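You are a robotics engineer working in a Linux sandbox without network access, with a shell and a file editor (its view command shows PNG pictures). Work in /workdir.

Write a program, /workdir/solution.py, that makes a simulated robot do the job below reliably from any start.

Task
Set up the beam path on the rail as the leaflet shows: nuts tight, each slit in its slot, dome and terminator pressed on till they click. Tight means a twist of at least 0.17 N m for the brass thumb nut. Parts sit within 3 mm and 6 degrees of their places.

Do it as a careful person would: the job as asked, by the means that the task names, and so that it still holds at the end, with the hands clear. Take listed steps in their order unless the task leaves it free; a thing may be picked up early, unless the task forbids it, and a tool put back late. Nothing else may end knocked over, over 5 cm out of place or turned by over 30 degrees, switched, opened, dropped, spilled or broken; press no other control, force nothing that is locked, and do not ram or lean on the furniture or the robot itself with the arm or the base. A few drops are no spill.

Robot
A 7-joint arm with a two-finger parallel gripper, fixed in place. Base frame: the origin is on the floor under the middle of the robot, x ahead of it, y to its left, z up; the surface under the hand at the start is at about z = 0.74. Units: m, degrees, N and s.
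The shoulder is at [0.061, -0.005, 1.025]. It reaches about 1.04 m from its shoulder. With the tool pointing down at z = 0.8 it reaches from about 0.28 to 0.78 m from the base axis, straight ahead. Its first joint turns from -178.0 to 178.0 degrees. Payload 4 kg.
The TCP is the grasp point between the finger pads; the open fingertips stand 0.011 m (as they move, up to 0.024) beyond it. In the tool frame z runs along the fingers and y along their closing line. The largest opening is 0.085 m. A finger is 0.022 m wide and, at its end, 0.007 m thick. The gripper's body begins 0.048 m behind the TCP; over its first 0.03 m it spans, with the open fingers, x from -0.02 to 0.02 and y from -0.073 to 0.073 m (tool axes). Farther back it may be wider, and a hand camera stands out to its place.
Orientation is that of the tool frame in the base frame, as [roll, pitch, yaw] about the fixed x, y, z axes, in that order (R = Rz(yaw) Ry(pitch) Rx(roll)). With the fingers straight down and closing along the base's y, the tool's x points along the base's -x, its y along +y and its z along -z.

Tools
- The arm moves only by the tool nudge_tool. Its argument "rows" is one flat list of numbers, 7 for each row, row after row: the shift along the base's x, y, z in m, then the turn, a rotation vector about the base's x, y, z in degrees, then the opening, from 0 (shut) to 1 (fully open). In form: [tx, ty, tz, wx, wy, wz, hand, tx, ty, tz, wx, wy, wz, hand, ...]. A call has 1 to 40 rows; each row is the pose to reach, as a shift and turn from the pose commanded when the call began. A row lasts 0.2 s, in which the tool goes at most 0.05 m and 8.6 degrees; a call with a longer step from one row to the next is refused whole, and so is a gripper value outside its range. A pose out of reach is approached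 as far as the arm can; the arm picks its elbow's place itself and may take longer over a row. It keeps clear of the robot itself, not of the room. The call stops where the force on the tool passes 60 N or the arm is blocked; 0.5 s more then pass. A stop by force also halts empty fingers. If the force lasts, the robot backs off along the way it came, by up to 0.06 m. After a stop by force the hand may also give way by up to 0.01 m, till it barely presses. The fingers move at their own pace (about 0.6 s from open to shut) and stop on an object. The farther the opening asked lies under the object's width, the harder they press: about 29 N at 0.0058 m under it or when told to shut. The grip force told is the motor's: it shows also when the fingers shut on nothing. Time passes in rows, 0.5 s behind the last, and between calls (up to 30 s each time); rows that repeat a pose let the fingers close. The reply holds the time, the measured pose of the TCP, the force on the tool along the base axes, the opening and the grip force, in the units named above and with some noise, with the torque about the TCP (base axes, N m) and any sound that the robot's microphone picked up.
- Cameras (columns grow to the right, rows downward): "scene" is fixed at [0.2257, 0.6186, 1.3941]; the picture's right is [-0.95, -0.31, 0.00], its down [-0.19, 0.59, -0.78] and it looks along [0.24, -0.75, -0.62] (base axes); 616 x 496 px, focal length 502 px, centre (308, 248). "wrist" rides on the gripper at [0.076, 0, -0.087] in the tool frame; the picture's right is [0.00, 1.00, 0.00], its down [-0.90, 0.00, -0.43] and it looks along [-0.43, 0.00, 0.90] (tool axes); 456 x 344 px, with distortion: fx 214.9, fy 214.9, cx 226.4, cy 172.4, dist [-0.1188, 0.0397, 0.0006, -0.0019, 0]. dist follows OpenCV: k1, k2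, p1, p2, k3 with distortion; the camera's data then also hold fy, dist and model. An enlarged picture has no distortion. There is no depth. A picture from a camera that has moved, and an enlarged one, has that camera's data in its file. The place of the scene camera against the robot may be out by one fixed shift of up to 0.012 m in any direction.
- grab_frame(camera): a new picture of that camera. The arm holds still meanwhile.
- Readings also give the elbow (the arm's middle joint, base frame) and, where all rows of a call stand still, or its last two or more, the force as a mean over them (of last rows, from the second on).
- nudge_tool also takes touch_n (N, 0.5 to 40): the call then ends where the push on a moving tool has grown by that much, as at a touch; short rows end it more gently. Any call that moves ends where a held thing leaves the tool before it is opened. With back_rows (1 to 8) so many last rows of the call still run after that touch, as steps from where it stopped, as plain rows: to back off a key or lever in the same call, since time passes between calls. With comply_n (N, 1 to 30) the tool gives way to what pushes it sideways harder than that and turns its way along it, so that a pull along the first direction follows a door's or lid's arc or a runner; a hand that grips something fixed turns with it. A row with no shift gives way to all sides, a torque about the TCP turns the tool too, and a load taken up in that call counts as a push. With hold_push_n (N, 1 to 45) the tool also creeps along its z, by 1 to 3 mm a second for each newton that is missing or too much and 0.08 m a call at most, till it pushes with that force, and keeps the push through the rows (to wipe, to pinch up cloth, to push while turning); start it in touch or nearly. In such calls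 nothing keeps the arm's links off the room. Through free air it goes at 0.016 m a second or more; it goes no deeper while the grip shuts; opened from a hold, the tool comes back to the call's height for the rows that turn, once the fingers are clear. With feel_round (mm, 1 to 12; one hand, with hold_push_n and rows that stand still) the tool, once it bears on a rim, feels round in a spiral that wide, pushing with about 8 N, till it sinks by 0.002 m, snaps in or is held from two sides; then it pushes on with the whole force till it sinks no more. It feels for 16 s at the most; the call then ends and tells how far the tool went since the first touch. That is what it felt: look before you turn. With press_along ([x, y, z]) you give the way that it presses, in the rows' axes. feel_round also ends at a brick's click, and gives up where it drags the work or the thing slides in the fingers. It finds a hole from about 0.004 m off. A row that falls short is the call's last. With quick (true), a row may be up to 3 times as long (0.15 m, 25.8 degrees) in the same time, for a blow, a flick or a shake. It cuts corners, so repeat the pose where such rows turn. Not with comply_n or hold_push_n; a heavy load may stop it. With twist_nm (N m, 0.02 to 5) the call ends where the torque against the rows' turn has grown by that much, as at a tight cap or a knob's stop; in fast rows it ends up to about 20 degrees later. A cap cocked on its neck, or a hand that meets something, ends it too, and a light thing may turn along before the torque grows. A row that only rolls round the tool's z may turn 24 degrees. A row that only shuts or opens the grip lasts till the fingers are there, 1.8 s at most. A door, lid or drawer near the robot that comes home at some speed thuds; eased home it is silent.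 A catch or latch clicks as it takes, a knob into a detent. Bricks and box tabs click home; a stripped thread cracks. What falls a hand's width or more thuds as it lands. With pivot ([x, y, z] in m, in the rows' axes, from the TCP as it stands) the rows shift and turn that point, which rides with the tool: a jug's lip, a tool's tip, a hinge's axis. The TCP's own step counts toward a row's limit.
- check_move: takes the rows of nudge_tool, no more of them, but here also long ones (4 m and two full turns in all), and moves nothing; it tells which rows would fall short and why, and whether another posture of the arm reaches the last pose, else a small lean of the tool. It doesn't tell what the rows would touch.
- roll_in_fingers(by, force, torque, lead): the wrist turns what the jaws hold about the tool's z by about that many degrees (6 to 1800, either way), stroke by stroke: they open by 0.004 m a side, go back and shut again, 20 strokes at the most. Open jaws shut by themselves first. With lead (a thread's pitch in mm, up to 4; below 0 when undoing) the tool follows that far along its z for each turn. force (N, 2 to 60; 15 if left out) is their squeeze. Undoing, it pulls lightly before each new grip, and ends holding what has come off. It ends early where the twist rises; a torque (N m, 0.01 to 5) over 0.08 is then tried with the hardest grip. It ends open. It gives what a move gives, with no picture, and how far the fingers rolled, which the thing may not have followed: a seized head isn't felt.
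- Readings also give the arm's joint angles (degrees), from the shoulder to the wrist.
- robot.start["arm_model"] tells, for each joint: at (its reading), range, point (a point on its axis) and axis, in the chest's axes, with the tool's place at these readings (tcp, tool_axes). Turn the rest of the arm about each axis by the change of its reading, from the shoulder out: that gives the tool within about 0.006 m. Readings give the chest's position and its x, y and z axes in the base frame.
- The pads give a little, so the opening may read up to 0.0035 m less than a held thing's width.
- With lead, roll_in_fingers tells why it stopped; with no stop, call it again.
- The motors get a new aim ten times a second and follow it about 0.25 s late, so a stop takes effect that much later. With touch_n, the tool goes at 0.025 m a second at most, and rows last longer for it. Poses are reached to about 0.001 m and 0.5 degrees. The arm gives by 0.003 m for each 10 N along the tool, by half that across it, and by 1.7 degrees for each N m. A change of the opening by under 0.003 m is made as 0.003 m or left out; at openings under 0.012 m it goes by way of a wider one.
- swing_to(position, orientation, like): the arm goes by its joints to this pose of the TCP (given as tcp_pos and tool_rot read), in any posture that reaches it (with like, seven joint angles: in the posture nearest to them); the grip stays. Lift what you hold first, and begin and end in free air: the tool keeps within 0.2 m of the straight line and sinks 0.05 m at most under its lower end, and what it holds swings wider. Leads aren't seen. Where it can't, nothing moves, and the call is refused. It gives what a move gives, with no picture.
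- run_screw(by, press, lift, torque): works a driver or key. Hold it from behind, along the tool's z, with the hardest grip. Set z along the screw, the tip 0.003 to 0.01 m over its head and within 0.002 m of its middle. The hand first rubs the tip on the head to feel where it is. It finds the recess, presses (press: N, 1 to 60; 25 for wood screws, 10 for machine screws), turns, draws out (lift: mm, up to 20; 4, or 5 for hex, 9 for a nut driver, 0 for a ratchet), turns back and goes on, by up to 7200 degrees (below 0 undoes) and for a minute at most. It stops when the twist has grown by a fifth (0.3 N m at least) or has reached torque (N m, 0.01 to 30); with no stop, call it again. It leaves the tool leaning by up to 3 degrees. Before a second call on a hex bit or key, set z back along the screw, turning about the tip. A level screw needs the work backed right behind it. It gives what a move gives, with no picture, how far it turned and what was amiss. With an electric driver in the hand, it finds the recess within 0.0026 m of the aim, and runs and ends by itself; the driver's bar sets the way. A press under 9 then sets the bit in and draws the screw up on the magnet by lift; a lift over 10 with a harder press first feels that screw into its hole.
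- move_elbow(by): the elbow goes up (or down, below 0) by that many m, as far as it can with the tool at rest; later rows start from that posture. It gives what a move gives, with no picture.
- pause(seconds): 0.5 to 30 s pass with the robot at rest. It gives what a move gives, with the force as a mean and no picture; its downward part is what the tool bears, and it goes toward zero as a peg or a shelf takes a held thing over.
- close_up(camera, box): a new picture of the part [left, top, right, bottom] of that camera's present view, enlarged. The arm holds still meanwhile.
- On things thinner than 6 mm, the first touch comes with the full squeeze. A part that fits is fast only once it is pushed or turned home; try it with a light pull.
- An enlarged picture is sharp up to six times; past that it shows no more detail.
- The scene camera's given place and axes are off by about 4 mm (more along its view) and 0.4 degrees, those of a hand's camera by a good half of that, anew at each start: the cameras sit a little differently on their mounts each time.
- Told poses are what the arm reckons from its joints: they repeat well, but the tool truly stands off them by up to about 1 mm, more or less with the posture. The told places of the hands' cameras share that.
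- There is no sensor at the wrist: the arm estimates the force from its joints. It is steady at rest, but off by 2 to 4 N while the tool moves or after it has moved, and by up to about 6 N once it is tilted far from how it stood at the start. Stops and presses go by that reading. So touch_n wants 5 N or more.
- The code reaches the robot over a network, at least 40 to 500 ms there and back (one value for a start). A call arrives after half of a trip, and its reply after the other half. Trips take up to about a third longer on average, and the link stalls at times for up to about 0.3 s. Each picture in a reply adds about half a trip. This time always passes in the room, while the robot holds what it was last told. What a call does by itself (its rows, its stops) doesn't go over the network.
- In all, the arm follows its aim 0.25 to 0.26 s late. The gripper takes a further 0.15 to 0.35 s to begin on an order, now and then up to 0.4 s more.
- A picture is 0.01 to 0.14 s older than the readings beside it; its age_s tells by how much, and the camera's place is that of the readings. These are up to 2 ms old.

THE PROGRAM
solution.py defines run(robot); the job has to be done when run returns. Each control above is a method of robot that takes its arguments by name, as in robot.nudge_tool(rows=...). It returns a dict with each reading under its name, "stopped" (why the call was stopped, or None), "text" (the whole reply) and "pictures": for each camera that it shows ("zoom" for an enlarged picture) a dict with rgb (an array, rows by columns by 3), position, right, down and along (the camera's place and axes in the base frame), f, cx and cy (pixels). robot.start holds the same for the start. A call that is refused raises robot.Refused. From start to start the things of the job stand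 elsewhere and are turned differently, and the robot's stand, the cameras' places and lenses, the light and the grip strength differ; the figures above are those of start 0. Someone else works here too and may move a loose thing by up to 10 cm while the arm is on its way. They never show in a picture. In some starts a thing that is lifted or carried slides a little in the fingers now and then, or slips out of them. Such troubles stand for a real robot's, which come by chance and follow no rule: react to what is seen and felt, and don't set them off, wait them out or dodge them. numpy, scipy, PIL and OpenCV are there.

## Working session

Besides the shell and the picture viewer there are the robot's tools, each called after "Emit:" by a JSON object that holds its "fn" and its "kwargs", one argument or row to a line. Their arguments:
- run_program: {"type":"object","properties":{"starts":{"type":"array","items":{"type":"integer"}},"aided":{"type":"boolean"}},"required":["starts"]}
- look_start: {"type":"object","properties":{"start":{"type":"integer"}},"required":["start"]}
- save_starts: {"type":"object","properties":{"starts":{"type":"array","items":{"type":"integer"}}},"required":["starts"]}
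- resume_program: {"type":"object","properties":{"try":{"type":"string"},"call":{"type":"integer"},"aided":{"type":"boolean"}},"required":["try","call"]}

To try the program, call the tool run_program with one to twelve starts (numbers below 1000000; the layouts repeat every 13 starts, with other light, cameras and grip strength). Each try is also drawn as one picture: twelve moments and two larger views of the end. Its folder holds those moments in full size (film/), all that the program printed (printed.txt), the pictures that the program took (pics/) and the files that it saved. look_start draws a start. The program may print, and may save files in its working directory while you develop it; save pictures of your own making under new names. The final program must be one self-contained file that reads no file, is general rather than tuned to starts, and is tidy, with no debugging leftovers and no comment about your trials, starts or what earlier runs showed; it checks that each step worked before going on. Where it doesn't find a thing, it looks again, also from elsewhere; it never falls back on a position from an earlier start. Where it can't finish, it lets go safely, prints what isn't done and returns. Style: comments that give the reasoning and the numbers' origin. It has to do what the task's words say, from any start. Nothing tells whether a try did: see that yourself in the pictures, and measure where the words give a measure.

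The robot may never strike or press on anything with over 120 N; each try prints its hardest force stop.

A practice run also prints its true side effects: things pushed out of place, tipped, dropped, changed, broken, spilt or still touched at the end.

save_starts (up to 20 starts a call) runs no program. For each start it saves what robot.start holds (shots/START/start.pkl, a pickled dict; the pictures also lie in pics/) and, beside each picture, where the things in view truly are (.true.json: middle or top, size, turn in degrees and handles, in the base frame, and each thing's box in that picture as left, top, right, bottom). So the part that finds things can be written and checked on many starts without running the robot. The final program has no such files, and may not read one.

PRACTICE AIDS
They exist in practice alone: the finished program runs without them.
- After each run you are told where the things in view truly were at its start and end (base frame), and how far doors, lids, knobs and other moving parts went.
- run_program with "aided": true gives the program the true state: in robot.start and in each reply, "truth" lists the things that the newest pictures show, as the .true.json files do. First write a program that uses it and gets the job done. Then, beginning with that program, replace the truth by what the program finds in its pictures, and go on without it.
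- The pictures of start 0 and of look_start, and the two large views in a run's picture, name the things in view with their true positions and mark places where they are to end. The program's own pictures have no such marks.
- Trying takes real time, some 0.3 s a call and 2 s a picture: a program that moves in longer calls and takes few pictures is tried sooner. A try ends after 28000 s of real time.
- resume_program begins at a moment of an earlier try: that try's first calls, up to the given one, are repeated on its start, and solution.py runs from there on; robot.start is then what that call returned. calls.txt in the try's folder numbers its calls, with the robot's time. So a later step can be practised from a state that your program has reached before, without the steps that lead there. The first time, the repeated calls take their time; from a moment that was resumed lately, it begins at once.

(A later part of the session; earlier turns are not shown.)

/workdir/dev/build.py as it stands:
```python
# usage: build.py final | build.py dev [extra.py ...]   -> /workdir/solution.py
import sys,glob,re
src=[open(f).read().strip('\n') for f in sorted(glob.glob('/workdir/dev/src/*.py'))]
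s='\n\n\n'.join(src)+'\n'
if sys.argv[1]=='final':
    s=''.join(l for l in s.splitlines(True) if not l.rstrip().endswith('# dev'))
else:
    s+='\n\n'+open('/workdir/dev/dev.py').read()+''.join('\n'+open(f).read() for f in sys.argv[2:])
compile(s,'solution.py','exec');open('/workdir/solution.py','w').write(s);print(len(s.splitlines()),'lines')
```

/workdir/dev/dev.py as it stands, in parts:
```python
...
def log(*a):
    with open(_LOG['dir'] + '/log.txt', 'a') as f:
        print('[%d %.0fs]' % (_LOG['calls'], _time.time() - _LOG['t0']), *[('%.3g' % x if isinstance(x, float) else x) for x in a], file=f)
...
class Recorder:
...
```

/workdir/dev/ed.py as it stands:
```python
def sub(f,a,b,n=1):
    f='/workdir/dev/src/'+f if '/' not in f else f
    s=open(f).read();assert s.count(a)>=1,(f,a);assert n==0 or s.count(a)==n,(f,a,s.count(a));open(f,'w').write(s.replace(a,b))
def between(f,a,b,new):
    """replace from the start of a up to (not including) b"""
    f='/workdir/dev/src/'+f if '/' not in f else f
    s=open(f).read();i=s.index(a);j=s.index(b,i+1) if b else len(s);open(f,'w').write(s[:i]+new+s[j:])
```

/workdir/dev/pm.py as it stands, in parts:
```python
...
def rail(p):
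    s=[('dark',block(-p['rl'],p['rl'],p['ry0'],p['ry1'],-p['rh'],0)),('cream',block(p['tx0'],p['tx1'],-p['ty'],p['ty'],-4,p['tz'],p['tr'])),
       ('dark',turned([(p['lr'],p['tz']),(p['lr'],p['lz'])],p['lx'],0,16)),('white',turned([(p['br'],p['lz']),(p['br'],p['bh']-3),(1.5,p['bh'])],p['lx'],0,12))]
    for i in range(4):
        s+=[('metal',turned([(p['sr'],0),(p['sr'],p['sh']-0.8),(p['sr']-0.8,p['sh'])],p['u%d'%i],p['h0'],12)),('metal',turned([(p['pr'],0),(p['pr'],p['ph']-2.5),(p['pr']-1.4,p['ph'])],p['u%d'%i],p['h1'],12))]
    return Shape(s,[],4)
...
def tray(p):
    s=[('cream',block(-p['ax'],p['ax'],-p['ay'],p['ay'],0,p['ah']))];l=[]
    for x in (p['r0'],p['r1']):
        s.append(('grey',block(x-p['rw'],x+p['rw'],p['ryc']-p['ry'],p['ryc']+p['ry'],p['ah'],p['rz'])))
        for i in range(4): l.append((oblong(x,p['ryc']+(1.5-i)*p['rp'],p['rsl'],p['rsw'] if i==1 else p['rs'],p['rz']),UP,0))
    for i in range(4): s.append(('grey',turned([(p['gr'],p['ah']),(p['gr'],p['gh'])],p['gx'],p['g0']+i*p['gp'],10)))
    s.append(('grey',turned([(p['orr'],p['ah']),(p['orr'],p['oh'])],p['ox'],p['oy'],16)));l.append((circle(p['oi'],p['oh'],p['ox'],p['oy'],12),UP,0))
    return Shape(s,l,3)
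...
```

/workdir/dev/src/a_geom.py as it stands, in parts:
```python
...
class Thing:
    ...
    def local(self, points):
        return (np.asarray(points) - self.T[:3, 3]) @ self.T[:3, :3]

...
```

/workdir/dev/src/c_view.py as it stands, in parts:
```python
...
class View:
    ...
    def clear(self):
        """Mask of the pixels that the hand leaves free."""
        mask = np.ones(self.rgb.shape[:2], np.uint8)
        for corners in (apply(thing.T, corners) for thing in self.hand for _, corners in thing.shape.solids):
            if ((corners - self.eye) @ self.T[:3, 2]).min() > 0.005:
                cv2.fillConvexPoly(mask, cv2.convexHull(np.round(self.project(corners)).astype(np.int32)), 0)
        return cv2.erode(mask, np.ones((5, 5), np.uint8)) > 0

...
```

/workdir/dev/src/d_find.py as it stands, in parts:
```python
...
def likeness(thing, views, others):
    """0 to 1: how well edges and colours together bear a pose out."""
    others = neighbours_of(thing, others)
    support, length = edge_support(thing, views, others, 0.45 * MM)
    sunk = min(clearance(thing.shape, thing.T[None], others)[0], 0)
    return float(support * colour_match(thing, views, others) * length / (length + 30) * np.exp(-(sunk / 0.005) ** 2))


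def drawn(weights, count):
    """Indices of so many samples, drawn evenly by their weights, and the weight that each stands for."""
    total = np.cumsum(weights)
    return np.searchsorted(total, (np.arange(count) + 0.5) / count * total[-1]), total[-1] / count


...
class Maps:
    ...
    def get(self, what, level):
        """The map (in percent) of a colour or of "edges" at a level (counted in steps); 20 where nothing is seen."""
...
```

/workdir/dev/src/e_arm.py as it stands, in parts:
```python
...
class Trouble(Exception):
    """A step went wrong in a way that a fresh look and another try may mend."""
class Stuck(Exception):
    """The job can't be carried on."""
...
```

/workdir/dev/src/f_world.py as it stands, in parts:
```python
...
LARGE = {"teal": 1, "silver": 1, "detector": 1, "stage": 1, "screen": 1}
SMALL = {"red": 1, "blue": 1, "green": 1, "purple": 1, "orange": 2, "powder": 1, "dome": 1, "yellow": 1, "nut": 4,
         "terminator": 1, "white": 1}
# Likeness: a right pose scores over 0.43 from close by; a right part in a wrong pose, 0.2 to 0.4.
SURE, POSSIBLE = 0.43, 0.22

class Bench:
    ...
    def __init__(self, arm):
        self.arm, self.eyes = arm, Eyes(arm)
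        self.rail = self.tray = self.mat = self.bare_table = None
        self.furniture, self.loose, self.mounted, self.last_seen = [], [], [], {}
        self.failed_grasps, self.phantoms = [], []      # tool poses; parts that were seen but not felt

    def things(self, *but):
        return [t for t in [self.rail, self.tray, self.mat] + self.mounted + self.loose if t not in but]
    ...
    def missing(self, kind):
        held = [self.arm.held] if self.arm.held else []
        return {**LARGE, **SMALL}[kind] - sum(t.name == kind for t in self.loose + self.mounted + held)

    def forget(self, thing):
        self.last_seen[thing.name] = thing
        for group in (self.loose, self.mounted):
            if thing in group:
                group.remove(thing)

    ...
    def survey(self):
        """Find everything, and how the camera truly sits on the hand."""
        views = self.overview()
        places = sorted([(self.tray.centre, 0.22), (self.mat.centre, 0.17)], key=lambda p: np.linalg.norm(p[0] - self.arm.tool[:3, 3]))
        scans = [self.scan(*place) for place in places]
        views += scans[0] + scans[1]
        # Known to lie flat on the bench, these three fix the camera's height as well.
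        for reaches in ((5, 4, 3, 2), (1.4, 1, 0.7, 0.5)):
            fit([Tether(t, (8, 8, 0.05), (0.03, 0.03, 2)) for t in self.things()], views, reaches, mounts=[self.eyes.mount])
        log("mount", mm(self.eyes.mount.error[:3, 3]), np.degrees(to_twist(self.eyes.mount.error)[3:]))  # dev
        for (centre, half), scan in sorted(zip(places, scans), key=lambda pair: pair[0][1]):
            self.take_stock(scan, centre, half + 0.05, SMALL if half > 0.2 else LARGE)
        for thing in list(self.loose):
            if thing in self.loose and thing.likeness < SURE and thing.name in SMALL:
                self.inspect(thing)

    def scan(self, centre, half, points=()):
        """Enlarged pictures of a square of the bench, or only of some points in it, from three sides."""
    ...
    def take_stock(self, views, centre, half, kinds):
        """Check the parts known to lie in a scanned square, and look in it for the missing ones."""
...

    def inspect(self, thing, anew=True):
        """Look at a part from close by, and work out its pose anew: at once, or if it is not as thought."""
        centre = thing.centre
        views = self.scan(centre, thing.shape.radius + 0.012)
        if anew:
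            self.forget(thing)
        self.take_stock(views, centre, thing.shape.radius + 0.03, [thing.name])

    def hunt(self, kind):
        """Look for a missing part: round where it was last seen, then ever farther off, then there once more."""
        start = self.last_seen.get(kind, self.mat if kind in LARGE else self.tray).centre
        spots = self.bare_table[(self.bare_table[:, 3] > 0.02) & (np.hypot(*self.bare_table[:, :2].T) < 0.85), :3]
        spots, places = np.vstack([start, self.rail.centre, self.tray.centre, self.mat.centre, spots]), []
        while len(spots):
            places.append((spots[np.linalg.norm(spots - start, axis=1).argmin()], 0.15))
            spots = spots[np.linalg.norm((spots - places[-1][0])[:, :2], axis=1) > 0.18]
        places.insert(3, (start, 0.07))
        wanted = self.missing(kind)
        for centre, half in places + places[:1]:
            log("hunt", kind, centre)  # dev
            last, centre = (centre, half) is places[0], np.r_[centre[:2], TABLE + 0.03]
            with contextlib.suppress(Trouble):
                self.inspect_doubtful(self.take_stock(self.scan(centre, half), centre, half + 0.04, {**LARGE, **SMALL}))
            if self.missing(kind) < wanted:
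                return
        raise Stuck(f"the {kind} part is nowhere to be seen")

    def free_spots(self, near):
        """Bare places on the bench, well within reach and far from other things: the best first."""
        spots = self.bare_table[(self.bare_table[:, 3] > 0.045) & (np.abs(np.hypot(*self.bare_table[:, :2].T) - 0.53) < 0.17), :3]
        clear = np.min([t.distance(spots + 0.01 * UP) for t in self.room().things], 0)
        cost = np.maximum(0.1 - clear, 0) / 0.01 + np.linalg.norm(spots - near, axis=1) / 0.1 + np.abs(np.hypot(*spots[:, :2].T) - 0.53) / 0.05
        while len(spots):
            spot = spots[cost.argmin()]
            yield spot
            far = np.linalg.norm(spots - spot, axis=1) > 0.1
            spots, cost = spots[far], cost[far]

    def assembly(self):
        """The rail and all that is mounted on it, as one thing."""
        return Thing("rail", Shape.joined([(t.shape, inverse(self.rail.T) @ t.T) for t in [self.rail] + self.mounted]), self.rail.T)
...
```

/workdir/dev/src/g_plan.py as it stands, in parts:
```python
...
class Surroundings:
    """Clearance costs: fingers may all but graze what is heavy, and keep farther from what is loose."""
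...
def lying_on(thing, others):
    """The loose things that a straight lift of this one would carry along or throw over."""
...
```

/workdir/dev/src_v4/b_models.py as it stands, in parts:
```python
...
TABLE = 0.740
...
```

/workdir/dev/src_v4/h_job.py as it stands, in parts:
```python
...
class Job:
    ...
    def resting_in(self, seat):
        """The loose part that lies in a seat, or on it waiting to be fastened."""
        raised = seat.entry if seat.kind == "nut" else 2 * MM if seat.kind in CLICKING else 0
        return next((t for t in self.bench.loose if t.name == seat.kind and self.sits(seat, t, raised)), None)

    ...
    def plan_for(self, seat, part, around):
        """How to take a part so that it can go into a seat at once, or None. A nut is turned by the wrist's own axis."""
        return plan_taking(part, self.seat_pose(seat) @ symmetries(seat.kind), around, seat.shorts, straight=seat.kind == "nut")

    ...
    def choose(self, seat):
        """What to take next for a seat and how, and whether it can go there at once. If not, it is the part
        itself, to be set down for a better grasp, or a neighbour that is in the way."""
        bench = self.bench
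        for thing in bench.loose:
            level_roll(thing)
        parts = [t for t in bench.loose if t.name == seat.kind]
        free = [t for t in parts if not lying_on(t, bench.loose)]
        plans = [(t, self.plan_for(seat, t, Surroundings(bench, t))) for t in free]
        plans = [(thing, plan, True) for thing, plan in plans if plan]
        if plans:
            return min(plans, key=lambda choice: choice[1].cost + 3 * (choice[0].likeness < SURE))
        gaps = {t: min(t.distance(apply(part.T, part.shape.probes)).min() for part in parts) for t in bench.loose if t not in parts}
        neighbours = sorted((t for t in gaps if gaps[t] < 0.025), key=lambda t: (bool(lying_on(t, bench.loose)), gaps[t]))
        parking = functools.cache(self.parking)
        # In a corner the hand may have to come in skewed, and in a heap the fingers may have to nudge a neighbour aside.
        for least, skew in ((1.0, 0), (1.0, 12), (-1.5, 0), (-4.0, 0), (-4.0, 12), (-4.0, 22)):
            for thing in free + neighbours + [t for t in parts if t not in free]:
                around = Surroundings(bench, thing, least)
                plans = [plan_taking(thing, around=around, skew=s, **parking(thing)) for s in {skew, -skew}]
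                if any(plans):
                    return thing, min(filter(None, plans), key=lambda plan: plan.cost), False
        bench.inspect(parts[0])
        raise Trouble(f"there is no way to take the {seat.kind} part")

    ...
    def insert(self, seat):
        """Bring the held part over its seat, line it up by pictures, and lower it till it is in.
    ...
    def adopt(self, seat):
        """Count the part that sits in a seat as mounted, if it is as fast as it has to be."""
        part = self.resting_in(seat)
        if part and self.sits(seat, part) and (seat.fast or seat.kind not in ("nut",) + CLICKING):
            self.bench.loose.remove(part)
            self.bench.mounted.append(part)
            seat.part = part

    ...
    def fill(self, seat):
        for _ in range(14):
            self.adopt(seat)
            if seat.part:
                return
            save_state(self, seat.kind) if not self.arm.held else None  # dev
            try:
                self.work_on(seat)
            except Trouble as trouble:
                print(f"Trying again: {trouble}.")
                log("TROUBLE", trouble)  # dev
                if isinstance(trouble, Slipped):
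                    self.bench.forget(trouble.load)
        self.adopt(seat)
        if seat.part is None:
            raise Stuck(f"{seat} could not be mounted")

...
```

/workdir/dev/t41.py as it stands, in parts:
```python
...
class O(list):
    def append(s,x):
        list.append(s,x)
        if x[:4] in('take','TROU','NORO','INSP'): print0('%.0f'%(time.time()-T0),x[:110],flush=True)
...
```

```bash
cd /workdir; cp -r dev/src dev/src_v5; cat > /tmp/e1.py <<'EOF'
exec(open('/workdir/dev/ed.py').read())
f='f_world.py'
sub(f,'''        self.failed_grasps, self.phantoms = [], []      # tool poses; parts that were seen but not felt
''','''        self.failed_grasps, self.phantoms = [], []      # tool poses; parts that were seen but not felt
        self.unsought = set()                           # the kinds that may have gone astray since the last search
''')
sub(f,'''        self.last_seen[thing.name] = thing
        for group''','''        self.last_seen[thing.name] = thing
        self.unsought.add(thing.name)
        for group''')
sub(f,'''        for thing in list(self.loose):
            if thing in self.loose and thing.likeness < SURE and thing.name in SMALL:
                self.inspect(thing)
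''','''        self.settle_doubts([t for t in self.loose if t.name in SMALL], POSSIBLE)
''')
between(f,'''    def inspect(self, thing, anew=True):''','''    def free_spots''','''    def inspect(self, thing, anew=True):
        """Look at a part from close by, and work out its pose anew: at once, or if it is not as thought."""
        centre = thing.centre
        views = self.scan(centre, thing.shape.radius + 0.012)
        if anew:
            self.forget(thing)
        return self.take_stock(views, centre, thing.shape.radius + 0.03, [thing.name])

    def settle_doubts(self, finds, least):
        """Inspect the finds that are not sure, and drop those that then stay under a likeness."""
        for thing in finds:
            for found in self.inspect(thing) if thing in self.loose and thing.likeness < SURE else ():
                if found.likeness < least * (0.75 if found.name == "screen" else 1):        # its thin blade shows poorly
                    self.loose.remove(found)

    def hunt(self, kind, most=None):
        """Look for a missing part in at most so many places: round where it was last seen, then ever farther off,
        and last of all there once more, content with a poorer likeness. Tells whether it was found."""
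        start = self.last_seen.get(kind, self.mat if kind in LARGE else self.tray).centre
        spots = self.bare_table[(self.bare_table[:, 3] > 0.02) & (np.hypot(*self.bare_table[:, :2].T) < 0.85), :3]
        spots, places = np.vstack([start, self.rail.centre, self.tray.centre, self.mat.centre, spots]), []
        while len(spots):
            places.append((spots[np.linalg.norm(spots - start, axis=1).argmin()], 0.15, LIKELY))
            spots = spots[np.linalg.norm((spots - places[-1][0])[:, :2], axis=1) > 0.18]
        places.insert(3, (start, 0.07, LIKELY))
        wanted = self.missing(kind)
        for centre, half, least in (places + [(start, 0.15, POSSIBLE)])[:most]:
            log("hunt", kind, centre)  # dev
            centre = np.r_[centre[:2], TABLE + 0.03]
            with contextlib.suppress(Trouble):
                self.settle_doubts(self.take_stock(self.scan(centre, half), centre, half + 0.04, {**LARGE, **SMALL}), least)
            if self.missing(kind) < wanted:
                return True
        return False

    def catch_up(self):
        """Look nearby for whatever has gone astray, even if it isn't needed yet: it may lie in the way."""
        for kind in filter(self.missing, sorted(self.unsought)):
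            self.hunt(kind, 4)
        self.unsought.clear()

    def on_rail(self, thing):
        return bool(np.all(np.abs(self.rail.local(thing.centre) - self.rail.shape.centre)[:2] < (self.rail.shape.high - self.rail.shape.centre)[:2]))

''')
sub(f,'''SURE, POSSIBLE = 0.43, 0.22''','''SURE, LIKELY, POSSIBLE = 0.43, 0.36, 0.22''')
f='h_job.py'
sub(f,'''        """What to take next for a seat and how, and whether it can go there at once. If not, it is the part
        itself, to be set down for a better grasp, or a neighbour that is in the way."""''','''        """What to take next for a seat and how, and whether it can go there at once. If not, it is the part
        itself, to be set down for a better grasp, or a neighbour that is in the way, or what has fallen on the rail."""''')
sub(f,'''        parts = [t for t in bench.loose if t.name == seat.kind]
        free = [t for t in parts if not lying_on(t, bench.loose)]
        plans = [(t, self.plan_for(seat, t, Surroundings(bench, t))) for t in free]
''','''        waiting = [self.resting_in(other) for other in self.seats]
        parts = [t for t in bench.loose if bench.on_rail(t) and t not in waiting] or [t for t in bench.loose if t.name == seat.kind]
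        free = [t for t in parts if not lying_on(t, bench.loose)]
        plans = [(t, self.plan_for(seat, t, Surroundings(bench, t))) for t in free if t.name == seat.kind]
''')
sub(f,'''        raise Trouble(f"there is no way to take the {seat.kind} part")''','''        raise Trouble(f"there is no way to take the {parts[0].name} part")''')
sub(f,'''        parts = [t for t in bench.loose if t.name == seat.kind]
        if not parts:
            return bench.hunt(seat.kind)
        part, arm.heard''','''        if all(t.name != seat.kind for t in bench.loose) and not bench.hunt(seat.kind):
            raise Stuck(f"the {seat.kind} part is nowhere to be seen")
        bench.catch_up()
        self.adopt(seat)
        if seat.part or all(t.name != seat.kind for t in bench.loose):
            return
        part, arm.heard''')
sub(f,'''for _ in range(14):
            self.adopt''','''for _ in range(20):
            self.adopt''')
EOF
python3 /tmp/e1.py; python3 dev/build.py dev dev/full.py; cat dev/dry.py; cat dev/t32.py; cat dev/off.py; cat dev/t42.py
```

```text
2544 lines
# dry run of the planning on a perfect robot
__name__='x';exec(open('/workdir/dev/t33.py').read())
import types
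snap=keep=save_state=lambda *a:None
OUT=[];log=lambda *a:OUT.append(' '.join(('%.3g'%x if isinstance(x,float) else str(x)) for x in a))
def layout(L):
    ns=[m for m in BENCH if m[:3]=='L%02d'%L];_,V,W,fx=load_bench(ns[-1]);s=stock(ns[-1])
    if not W:
        for k,c,yaw,tilt in truth(L):
            if k in LARGE: s.append(Thing(k,SHAPES[k],flat_pose(*c,yaw)@pose(-SHAPES[k].centre)));s[-1].likeness=.6
        fx[3].T=fx[1].T@flat_pose(.28,.28,0,0)
    return fx,s
class Fake:
    class Refused(Exception): pass
    def __init__(s,L): s.start=pickle.load(open(f'/workdir/shots/{L}/start.pkl','rb'))
def dry(L,verbose=False):
    job=Job(Fake(L));b=job.bench;arm=job.arm;fx,b.loose=layout(L);b.rail,b.tray,b.mat=fx[:3];b.furniture=fx[3:]
    g=np.array([apply(b.tray.T,(x,y,0)) for x in np.arange(-.16,.3,.018) for y in np.arange(-.25,1,.018)]);d=np.min([t.distance(g+.004*UP) for t in b.room().things],0)
    q=b.tray.local(g);b.bare_table=np.c_[g,np.minimum.reduce([d,q[:,0]+.16,.3-q[:,0],q[:,1]+.25,1-q[:,1]])]
    S=dict(rows=0,route=0.,low=1.,legs=0)
    def follow(poses,openings=None,**o):
        arm.tool=arm.aim=poses[-1];arm.opening=max(arm.asked,arm.grip if arm.held else 0);arm.joints=posture(arm.tool)[0];S['rows']+=len(poses);return False
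    arm.follow=follow;arm.raise_elbow=lambda:None;job.eyes.close=lambda *a:None;b.confirm=lambda *a:True;b.refit_rail=lambda *a:True;job.fit_held=lambda:1.
    b.inspect=lambda *a,**k:OUT.append('INSPECT');job.look_at_seat=lambda seat,w:job.nearest_pose(seat,arm.load.T)
    g0=job.grasp
    def grasp(thing,plan):
        def fingers(o): arm.asked=o;arm.opening=max(o,plan.width)
        arm.fingers=fingers;g0(thing,plan)
    job.grasp=grasp;job.press_held=lambda seat:True
    def screw(seat):
        nut=job.release();nut.T=job.nearest_pose(seat,nut.T);arm.fingers(32);arm.withdraw(.05*UP);return nut,True
    job.screw_down=screw
    global route
    def timed(*a):
        t=time.time();r=route0(*a);S['route']=max(S['route'],time.time()-t)
        if r is None: OUT.append('NOROUTE margin %g'%a[-1])
        else:
            S['legs']=max(S['legs'],len(r))
            for x,y,_ in r:
                if np.linalg.norm((x-y)[:2,3])>.06:
                    S['low']=min(S['low'],*[apply(t.T,t.shape.corners)[:,2].min()-TABLE for T in(x,y) for t in [hand_at(T,a[2])]+([a[3].at(T@a[3].T)] if a[3] else [])])
        return r
    route=timed;t0=time.time();OUT.clear()
    try:
        for seat in job.seats: job.fill(seat)
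    except Stuck as e: OUT.append('STUCK '+str(e))
    takes=[o.split() for o in OUT if o.startswith('take')]
    print(L,'%.0fs'%(time.time()-t0),S,'takes',len(takes),[f'{t[1]}:{t[3]}/{t[9]}' for t in takes if float(t[3])>5 or sum(u[1]==t[1] for u in takes)>{**LARGE,**SMALL}[t[1]]],[o for o in OUT if o[:4] in('TROU','STUC','NORO','INSP')][:6],flush=True)
    if verbose: print("\n".join(OUT))
    return job
route0=route
print0=print;print=lambda *a,**k:None if str(a[0]).startswith("Trying") else print0(*a,**k)
if sys.argv[0].endswith("dry.py"):
  for L in sys.argv[1].split(','): dry(int(L),len(sys.argv)>2)
# take_stock on the bench sets
exec(open('/workdir/dev/off.py').read())
import types
part=int(sys.argv[1]);_LOG['dir']=f'/tmp/off/p{part}';os.makedirs(_LOG['dir'],exist_ok=True);open(_LOG['dir']+'/log.txt','w')
snap=lambda *a:None
def stub(fx):
    b=Bench.__new__(Bench);b.arm=types.SimpleNamespace(held=None);b.rail,b.tray,b.mat=fx[:3];b.furniture=[];b.loose=[];b.mounted=[];b.last_seen={};b.phantoms=[];b.failed_grasps=[];return b
for name in ([n for n in BENCH if any(a in n for a in sys.argv[2:])] if sys.argv[2:] else BENCH[part::2]):
    L,V,W,fx=load_bench(name);b=stub(fx);t0=time.time();log(name)
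    if not name[4:7] in('005','006'): b.furniture=fx[3:]
    if W: b.take_stock(W,b.mat.centre,.22,LARGE)
    t1=time.time();b.take_stock(V,b.tray.centre,.27,SMALL)
    msg=[]
    for k,c,yaw,tilt in truth(L):
        if k=='rail' or (k in LARGE and not W): continue
        ts=sorted((t for t in b.loose if t.name==k),key=lambda t:np.linalg.norm(t.centre-c))
        if not ts: continue
        d=np.linalg.norm(ts[0].centre-c)/MM;dt=abs(angle_between(ts[0].T[:3,2],UP)-tilt)
        if d>2.2 or dt>5: msg.append('BAD %s d%.1f dt%.0f like %.2f'%(k,d,dt,ts[0].likeness))
    print(name,'%.0f+%.0fs'%(t1-t0,time.time()-t1),'missing',[k for k in {**(LARGE if W else {}),**SMALL} if b.missing(k)],'low',[(t.name,round(t.likeness,2)) for t in b.loose if t.likeness<SURE+.03],msg,flush=True)
    pickle.dump([(t.name,t.T,t.likeness) for t in b.loose],open(f'/tmp/off/stock_{name}.pkl','wb'))
# offline helpers: exec the sources and dev hooks
import sys,glob,json,os,pickle,time
for _f in sorted(glob.glob('/workdir/dev/src/*.py'))+['/workdir/dev/dev.py']: exec(compile(open(_f).read(),_f,'exec'))
os.makedirs('/tmp/off',exist_ok=True);_LOG['dir']='/tmp/off'
def calls(run):
    out=[];f=open(glob.glob(f'/workdir/runs/{run}*')[0]+'/calls.pkl','rb')
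    while True:
        try: out.append(pickle.load(f))
        except EOFError: return out
class Replay:
    class Refused(Exception): pass
    class End(BaseException): pass
    def __init__(s,run,at=0):
        s.c=calls(run);s.start=s.c[0][2];s.k=at
    def __getattr__(s,name):
        def call(**a):
            s.k+=1
            if s.k>=len(s.c): raise s.End('end of record')
            n,b,r=s.c[s.k]
            if n!=name: raise s.End(f'call {s.k}: recorded {n}, asked {name}')
            if isinstance(r,str): raise s.Refused(r)
            _LOG['calls']+=1
            return r
        return call
def views_of(run,mount=None,kinds=('grab_frame','close_up')):
    rb=Replay(run);arm=Arm(rb);eyes=Eyes(arm);V=[]
    if mount: eyes.mount=mount
    for k,(n,a,r) in enumerate(rb.c[1:],1):
        if isinstance(r,str): continue
        if 'tcp_pos' in r: arm._read(r)
        if n in kinds:
            v=eyes._view(list(r['pictures'].values())[0]);v.k=k;v.tool=arm.tool;V.append(v)
    return V,eyes
NAMES={'orange foil':'orange','red div':'red','yellow beam':'yellow','blue guard':'blue','green rec':'green','white beta':'white','purple att':'purple','pink powder':'powder','brass thumb':'nut',
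       'silver slit':'silver','sample stage':'stage','teal slit':'teal','strip det':'detector','brass scatter':'screen','alignment rail':'rail'}
def truth(L):
    """(kind, centre, yaw, tilt) of what the true files list for a layout"""
    out=[]
    for f in sorted(glob.glob(f'/workdir/shots/{L%13}/pics/*true.json')+glob.glob(f'/workdir/shots/{L%13+13}/pics/*true.json')):
        d=json.load(open(f));d=d if isinstance(d,list) else d.get('things',d)
        for t in d:
            k=[v for n,v in NAMES.items() if t['name'].startswith(n)]
            if k and 'centre' in t and not any(o[0]==k[0] and np.linalg.norm(o[1]-t['centre'])<0.004 for o in out): out.append((k[0],np.array(t['centre']),t.get('yaw',0),t.get('tilt',0)))
    return out
def pack(views):
    ids=[id(v.shift) for v in views]
    return [dict(rgb=v.rgb,f=v.f,cx=v.c[0]+.5,cy=v.c[1]+.5,position=v.told[:3,3],right=v.told[:3,0],down=v.told[:3,1],along=v.told[:3,2],station=ids.index(id(v.shift)),shift=v.shift,hand=v.hand[0].T) for v in views]
def unpack(pics,mount):
    sh={};return [View(p,mount,[hand_at(p['hand'],85,True)],sh.setdefault(p['station'],p['shift'].copy())) for p in pics]
def load_bench(name):
    d=pickle.load(open(f'/workdir/dev/bench/{name}.pkl','rb'));m=Mount(2.3*MM,.25);m.error,m.table_colour=d['mount']
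    return d['L'],unpack(d['small'],m),unpack(d['large'],m),[Thing(n,SHAPES[n],T) for n,T in d['fixed']]
BENCH=sorted(os.path.basename(f)[:-4] for f in glob.glob('/workdir/dev/bench/*.pkl'))
exec(open('/workdir/dev/t33.py').read().split("if __name__")[0])
def scene(run,state,first,last):
    d=pickle.load(open(glob.glob(f'/workdir/runs/{run}*')[0]+f'/state{state:03d}.pkl','rb'));m=Mount(2.3*MM,.25);m.error,m.table_colour=d['mount']
    V=[v for v in views_of(run,m)[0] if first<=v.k<=last]
    class Rb: start=calls(run)[0][2]
    b=Bench(Arm(Rb));b.eyes.mount=m
    def ts(L):
        out=[Thing(n,SHAPES[n],T) for n,T,_ in L]
        for t,x in zip(out,L): t.likeness=x[2]
        return out
    b.rail,b.tray,b.mat=ts(d['fixed']);b.furniture,b.loose,b.mounted,b.last_seen,b.bare_table=ts(d['furniture']),ts(d['loose']),ts(d['mounted']),{t.name:t for t in ts(d['last'])},d['bare']
    return b,V
if __name__=='__main__':
    b,V=scene('019_start59',496,497,548);c=np.array([.566,.09,.766])
    ims=[crop(v,None,[],c,str(v.k),.04,220) for W in([v for v in V if v.k<=512],[v for v in V if v.k>542]) for v in closest_views(W,c,.03)]
    sheet(ims,6)
```

```bash
cd /workdir; export OMP_NUM_THREADS=1 OPENBLAS_NUM_THREADS=1; sed -i 's/b.failed_grasps=\[\];return b/b.failed_grasps=[];b.unsought=set();return b/' dev/t32.py; ls dev/bench; (timeout 570 python3 dev/t32.py 0 > /tmp/t32_0.txt 2>&1 &) ; timeout 570 python3 dev/t32.py 1 > /tmp/t32_1.txt 2>&1; cat /tmp/t32_0.txt /tmp/t32_1.txt
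```

```text
L00_005_start0.pkl
L00_010_start0.pkl
L00_017_start39.pkl
L01_005_start1.pkl
L01_016_start27.pkl
L02_006_start2.pkl
L02_016_start28.pkl
L02_017_start41.pkl
L03_006_start3.pkl
L03_016_start29.pkl
L03_017_start42.pkl
L04_006_start4.pkl
L04_016_start30.pkl
L04_017_start43.pkl
L05_006_start5.pkl
L06_006_start6.pkl
L06_017_start45.pkl
L07_005_start7.pkl
L08_006_start8.pkl
L09_006_start9.pkl
L10_006_start10.pkl
L11_006_start11.pkl
L12_006_start12.pkl
L00_005_start0 0+29s missing [] low [] []
L00_017_start39 9+19s missing [] low [('screen', 0.39)] []
/workdir/dev/src/d_find.py:149: RuntimeWarning: divide by zero encountered in divide
  some, length = drawn(length / crowd, 72)
/workdir/dev/src/d_find.py:182: RuntimeWarning: invalid value encountered in multiply
  merit = length * np.sum(shown * (self.view.edge_maps(blur * MM / self.scale)[(ways, *cells)] / 100 - 0.15), 1)
L01_016_start27 41+28s missing [] low [('detector', 0.39), ('terminator', 0.44)] []
L02_016_start28 8+19s missing [] low [('screen', 0.46)] []
L03_006_start3 0+16s missing [] low [] []
L03_017_start42 10+18s missing [] low [('screen', 0.37)] []
L00_010_start0 9+31s missing [] low [('silver', 0.46), ('screen', 0.43)] ['BAD stage d2.3 dt0 like 0.61', 'BAD teal d2.3 dt1 like 0.55', 'BAD detector d2.2 dt0 like 0.46', 'BAD screen d2.4 dt1 like 0.43']
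L01_005_start1 0+30s missing [] low [('terminator', 0.45)] []
L02_006_start2 0+16s missing [] low [('orange', 0.38)] []
L02_017_start41 9+17s missing [] low [('screen', 0.4)] []
L03_016_start29 9+17s missing [] low [('screen', 0.37)] ['BAD screen d2.2 dt1 like 0.37']
L04_006_start4 0+16s missing [] low [('powder', 0.38)] []
L04_017_start43 9+17s missing [] low [('screen', 0.36), ('powder', 0.38)] []
L06_006_start6 0+17s missing [] low [] []
L07_005_start7 0+16s missing [] low [('dome', 0.38)] []
L09_006_start9 0+15s missing [] low [] []
L11_006_start11 0+16s missing [] low [] []
```

```bash
cd /workdir; export OMP_NUM_THREADS=1 OPENBLAS_NUM_THREADS=1; python3 - <<'EOF'
exec(open('/workdir/dev/ed.py').read())
sub('d_find.py','drawn(length / crowd, 72)','drawn(length / np.maximum(crowd, 1), 72)')
EOF
python3 dev/t32.py 1 L01_016; sleep 20; tail -n 6 /tmp/t32_0.txt; grep -E "outline|leaning" /tmp/off/p1/log.txt | head -30
```

```text
L01_016_start27 38+38s missing [] low [('detector', 0.39), ('terminator', 0.44)] []
L04_016_start30 8+41s missing [] low [('silver', 0.45), ('screen', 0.37), ('powder', 0.38), ('terminator', 0.43)] ['BAD powder d4.0 dt2 like 0.38']
L05_006_start5 0+15s missing [] low [] []
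L06_017_start45 9+17s missing [] low [('stage', 0.38), ('screen', 0.3)] []
L08_006_start8 0+15s missing [] low [] []
L10_006_start10 0+15s missing [] low [] []
L12_006_start12 0+18s missing [] low [] []
[0 2s]     outline teal [0. 0. 1.] 0.508 [0.187 0.812 0.772]
[0 4s]     outline silver [0. 0. 1.] 0.501 [0.084 0.665 0.772]
[0 6s]     outline detector [0. 0. 1.] 0.395 [0.264 0.698 0.783]
[0 8s]     outline detector [-0.781  0.     0.625] 0.126 [0.083 0.603 0.79 ]
[0 9s]     outline detector [1. 0. 0.] 0.2 [0.073 0.676 0.78 ]
[0 11s]     outline detector [-1.  0.  0.] 0.168 [0.116 0.632 0.775]
[0 12s]     outline detector [-0.    -0.949 -0.316] 0.105 [0.077 0.592 0.803]
[0 14s]     outline detector [ 0.     0.743 -0.67 ] 0.11 [0.033 0.581 0.785]
[0 15s]     outline detector [-0.557  0.    -0.831] 0.103 [0.166 0.528 0.786]
[0 17s]     outline detector [-0.    -0.53  -0.848] 0.132 [0.035 0.583 0.803]
[0 18s]     outline detector [-0. -0. -1.] 0.188 [0.271 0.853 0.797]
[0 25s]     leaning detector 0.0555 [0.286 0.741 0.818] [ 0.022 -0.302 -0.953]
[0 29s]     leaning detector 0.0416 [0.058 0.67  0.789] [ 0.643 -0.042 -0.765]
[0 31s]     leaning detector 0.167 [0.3   0.936 0.773] [-0.919  0.256 -0.3  ]
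[0 36s]     leaning detector 0.0962 [0.172 0.563 0.78 ] [-0.267  0.112 -0.957]
[0 37s]     outline stage [0. 0. 1.] 0.642 [0.163 0.598 0.763]
[0 38s]     outline screen [0. 0. 1.] 0.503 [0.186 0.694 0.774]
[0 69s]     outline terminator [0. 0. 1.] 0.232 [0.851 0.224 0.773]
[0 70s]     outline terminator [0.991 0.131 0.   ] 0.255 [0.751 0.427 0.768]
[0 70s]     outline terminator [-0. -0. -1.] 0.307 [0.829 0.165 0.753]
[0 71s]     leaning terminator 0.345 [0.838 0.16  0.748] [0.989 0.1   0.107]
[0 72s]     leaning terminator 0.361 [0.759 0.46  0.749] [0.996 0.091 0.003]
[0 73s]     leaning terminator 0.354 [0.836 0.161 0.749] [ 0.917 -0.376  0.131]
[0 73s]     leaning terminator 0.23 [0.891 0.218 0.749] [ 0.998 -0.051 -0.046]
```

```bash
cd /workdir; export OMP_NUM_THREADS=1 OPENBLAS_NUM_THREADS=1; (timeout 570 python3 dev/dry.py 0,2,4,6,8,10,12 > /tmp/d0.txt 2>&1 &) ; timeout 570 python3 dev/dry.py 1,3,5,7,9,11 > /tmp/d1.txt 2>&1; sleep 30; cat /tmp/d0.txt /tmp/d1.txt
```

```text
0 54s {'rows': 2421, 'route': 0.0923929214477539, 'low': np.float64(0.08499999999999996), 'legs': 3} takes 21 ['red:11.7/15', 'red:8.25/45'] []
2 6s {'rows': 2367, 'route': 0.10039663314819336, 'low': np.float64(0.08499999999999996), 'legs': 3} takes 20 ['terminator:5.76/45'] []
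4 69s {'rows': 2843, 'route': 0.10323357582092285, 'low': np.float64(0.08499999999999996), 'legs': 3} takes 24 ['nut:2.29/1', 'nut:6.03/54', 'nut:6.44/11', 'nut:2.29/0', 'nut:7.16/16', 'nut:2.29/0', 'orange:1.09/1', 'green:10.4/15', 'green:6.88/45', 'orange:7.52/11', 'orange:1.26/0', 'terminator:6.46/44'] []
6 78s {'rows': 2840, 'route': 0.13687658309936523, 'low': np.float64(0.08386887584969727), 'legs': 3} takes 24 ['nut:2.29/1', 'nut:2.29/2', 'nut:2.35/1', 'nut:8.82/30', 'nut:4.72/45', 'dome:4.11/0', 'purple:18.1/15', 'purple:9.04/56', 'dome:2.06/0', 'terminator:12.1/15', 'terminator:6.69/45'] []
8 24s {'rows': 2756, 'route': 0.08608627319335938, 'low': np.float64(0.08499999999999996), 'legs': 3} takes 22 ['nut:5.32/53', 'blue:5.21/29', 'green:16.8/35', 'green:7.33/41', 'orange:7.56/31', 'terminator:12/1', 'terminator:6.53/45'] []
1 113s {'rows': 2711, 'route': 0.12547636032104492, 'low': np.float64(0.08484617612024992), 'legs': 4} takes 23 ['nut:2.29/2', 'nut:2.3/3', 'nut:2.73/14', 'nut:7.2/12', 'nut:2.29/0', 'orange:1.6/16', 'green:17.8/16', 'green:7.48/41', 'orange:9.48/1', 'orange:7.21/45', 'terminator:11.5/60'] []
3 37s {'rows': 2652, 'route': 0.12180089950561523, 'low': np.float64(0.08499999999999985), 'legs': 3} takes 23 ['nut:2.29/1', 'nut:2.34/2', 'nut:5.4/17', 'nut:2.29/0', 'nut:7.02/17', 'nut:2.29/0', 'white:14.1/6', 'white:10.6/41', 'terminator:5.75/44'] []
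5 15s {'rows': 2490, 'route': 0.10811209678649902, 'low': np.float64(0.08499999999999996), 'legs': 3} takes 22 ['nut:2.29/2', 'nut:2.36/2', 'nut:2.63/10', 'nut:6.08/17', 'nut:2.3/0', 'terminator:14.9/33', 'terminator:7.04/30'] []
7 27s {'rows': 2562, 'route': 0.09466290473937988, 'low': np.float64(0.08499999999999996), 'legs': 3} takes 21 ['yellow:11.3/4', 'yellow:7.66/41', 'orange:7.1/45', 'terminator:7.92/33'] []
9 27s {'rows': 2642, 'route': 0.12270641326904297, 'low': np.float64(0.08499999999999996), 'legs': 3} takes 23 ['nut:2.29/2', 'nut:2.68/14', 'nut:8.53/18', 'nut:4.84/45', 'nut:8.31/9', 'nut:4.84/45', 'blue:12.5/8', 'blue:1.57/0', 'dome:8.2/30', 'terminator:9.32/30'] []
11 6s {'rows': 2339, 'route': 0.10176944732666016, 'low': np.float64(0.08499999999999996), 'legs': 3} takes 20 ['terminator:8.89/32'] []
```

```bash
cd /workdir; sleep 20; tail -n 2 /tmp/d0.txt; cat dev/sumlog.py; ls runs | tail -8; df -h /workdir | tail -1; du -sh runs
```

```text
8 24s {'rows': 2756, 'route': 0.08608627319335938, 'low': np.float64(0.08499999999999996), 'legs': 3} takes 22 ['nut:5.32/53', 'blue:5.21/29', 'green:16.8/35', 'green:7.33/41', 'orange:7.56/31', 'terminator:12/1', 'terminator:6.53/45'] []
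10 42s {'rows': 2833, 'route': 0.7265195846557617, 'low': np.float64(0.08499999999999996), 'legs': 3} takes 23 ['nut:2.29/1', 'nut:2.89/1', 'nut:3.74/1', 'nut:8.28/13', 'nut:4.82/45', 'orange:1.09/1', 'green:11.7/5', 'green:8.32/41', 'orange:9.2/4', 'orange:6.88/45', 'terminator:9.38/60'] ['NOROUTE margin 0.015']
# usage: sumlog.py run-prefix...  : the eventful lines of each log
import sys,glob,re
for pre in sys.argv[1:]:
    for d in sorted(glob.glob(f'/workdir/runs/{pre}*')):
        L=open(d+'/log.txt').read().splitlines(); print('==',d.split('/')[-1],L[-1][:60])
        for l in L:
            m=re.search(r'found (\w+) ([\d.]+)',l)
            if re.search(r'TROUBLE|CRASH|Error|REFUSED|hunt|parked|felt round|REVIEW|on top|find rail|no way|roll ',l) or (m and float(m.group(2))<0.43): print(l[:170])
        try: print('   printed:',[x for x in open(d+'/printed.txt').read().splitlines() if not x.startswith('Trying')][-6:])
        except Exception: pass
017_start44
017_start45
018_start52
018_start54
018_start59
019_start52
019_start54
019_start59
/dev/vda        252G  3.8G   78G   5% /
2.1G	runs
```

```bash
cd /workdir; tail -n 1 /tmp/d0.txt; for d in runs/016* runs/017* runs/019*; do echo $d $(ls --time-style=+%T -ltr $d | awk 'NR==2{print $6}') $(ls --time-style=+%T -ltr $d | tail -1 | awk '{print $6}') $(tail -1 $d/log.txt | cut -c1-30); done; free -m; nproc
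```

```text
10 42s {'rows': 2833, 'route': 0.7265195846557617, 'low': np.float64(0.08499999999999996), 'legs': 3} takes 23 ['nut:2.29/1', 'nut:2.89/1', 'nut:3.74/1', 'nut:8.28/13', 'nut:4.82/45', 'orange:1.09/1', 'green:11.7/5', 'green:8.32/41', 'orange:9.2/4', 'orange:6.88/45', 'terminator:9.38/60'] ['NOROUTE margin 0.015']
runs/016_start27 00:00:00 05:00:27 [230 567s] END
runs/016_start28 00:00:00 05:23:55 [929 1955s] END
runs/016_start29 00:00:00 05:08:42 [477 1051s] END
runs/016_start30 00:00:00 04:53:44 [56 165s] candidates termina
runs/017_start39 00:00:00 06:15:18 [57 71s] STATE survey
runs/017_start40 00:00:00 06:14:27 [15 41s] REFUSED swing_to it f
runs/017_start41 00:00:00 06:14:50 [57 63s] STATE survey
runs/017_start42 00:00:00 06:14:54 [55 66s] STATE survey
runs/017_start43 00:00:00 06:15:13 [56 66s] STATE survey
runs/017_start44 00:00:00 06:14:16 [13 29s] REFUSED swing_to it f
runs/017_start45 00:00:00 06:15:20 [56 73s] STATE survey
runs/019_start52 00:00:00 10:50:05 [525 2372s] END
runs/019_start54 00:00:00 10:46:41 [514 2181s] END
runs/019_start59 00:00:00 10:52:57 [693 2543s] END
               total        used        free      shared  buff/cache   available
Mem:            3984         471        3216          13         524        3513
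Swap:              0           0           0
2
```

```bash
cd /workdir; cat > dev/full.py <<'EOF'
_run = run
def run(robot):
    import resource
    try: _run(Recorder(robot))
    except Exception:
        import traceback; log('CRASH', traceback.format_exc()); raise
    log('END', resource.getrusage(resource.RUSAGE_SELF).ru_maxrss // 1024, 'MB', round(_time.process_time()), 's cpu')
EOF
python3 dev/build.py dev dev/full.py
```

```text
2545 lines
```

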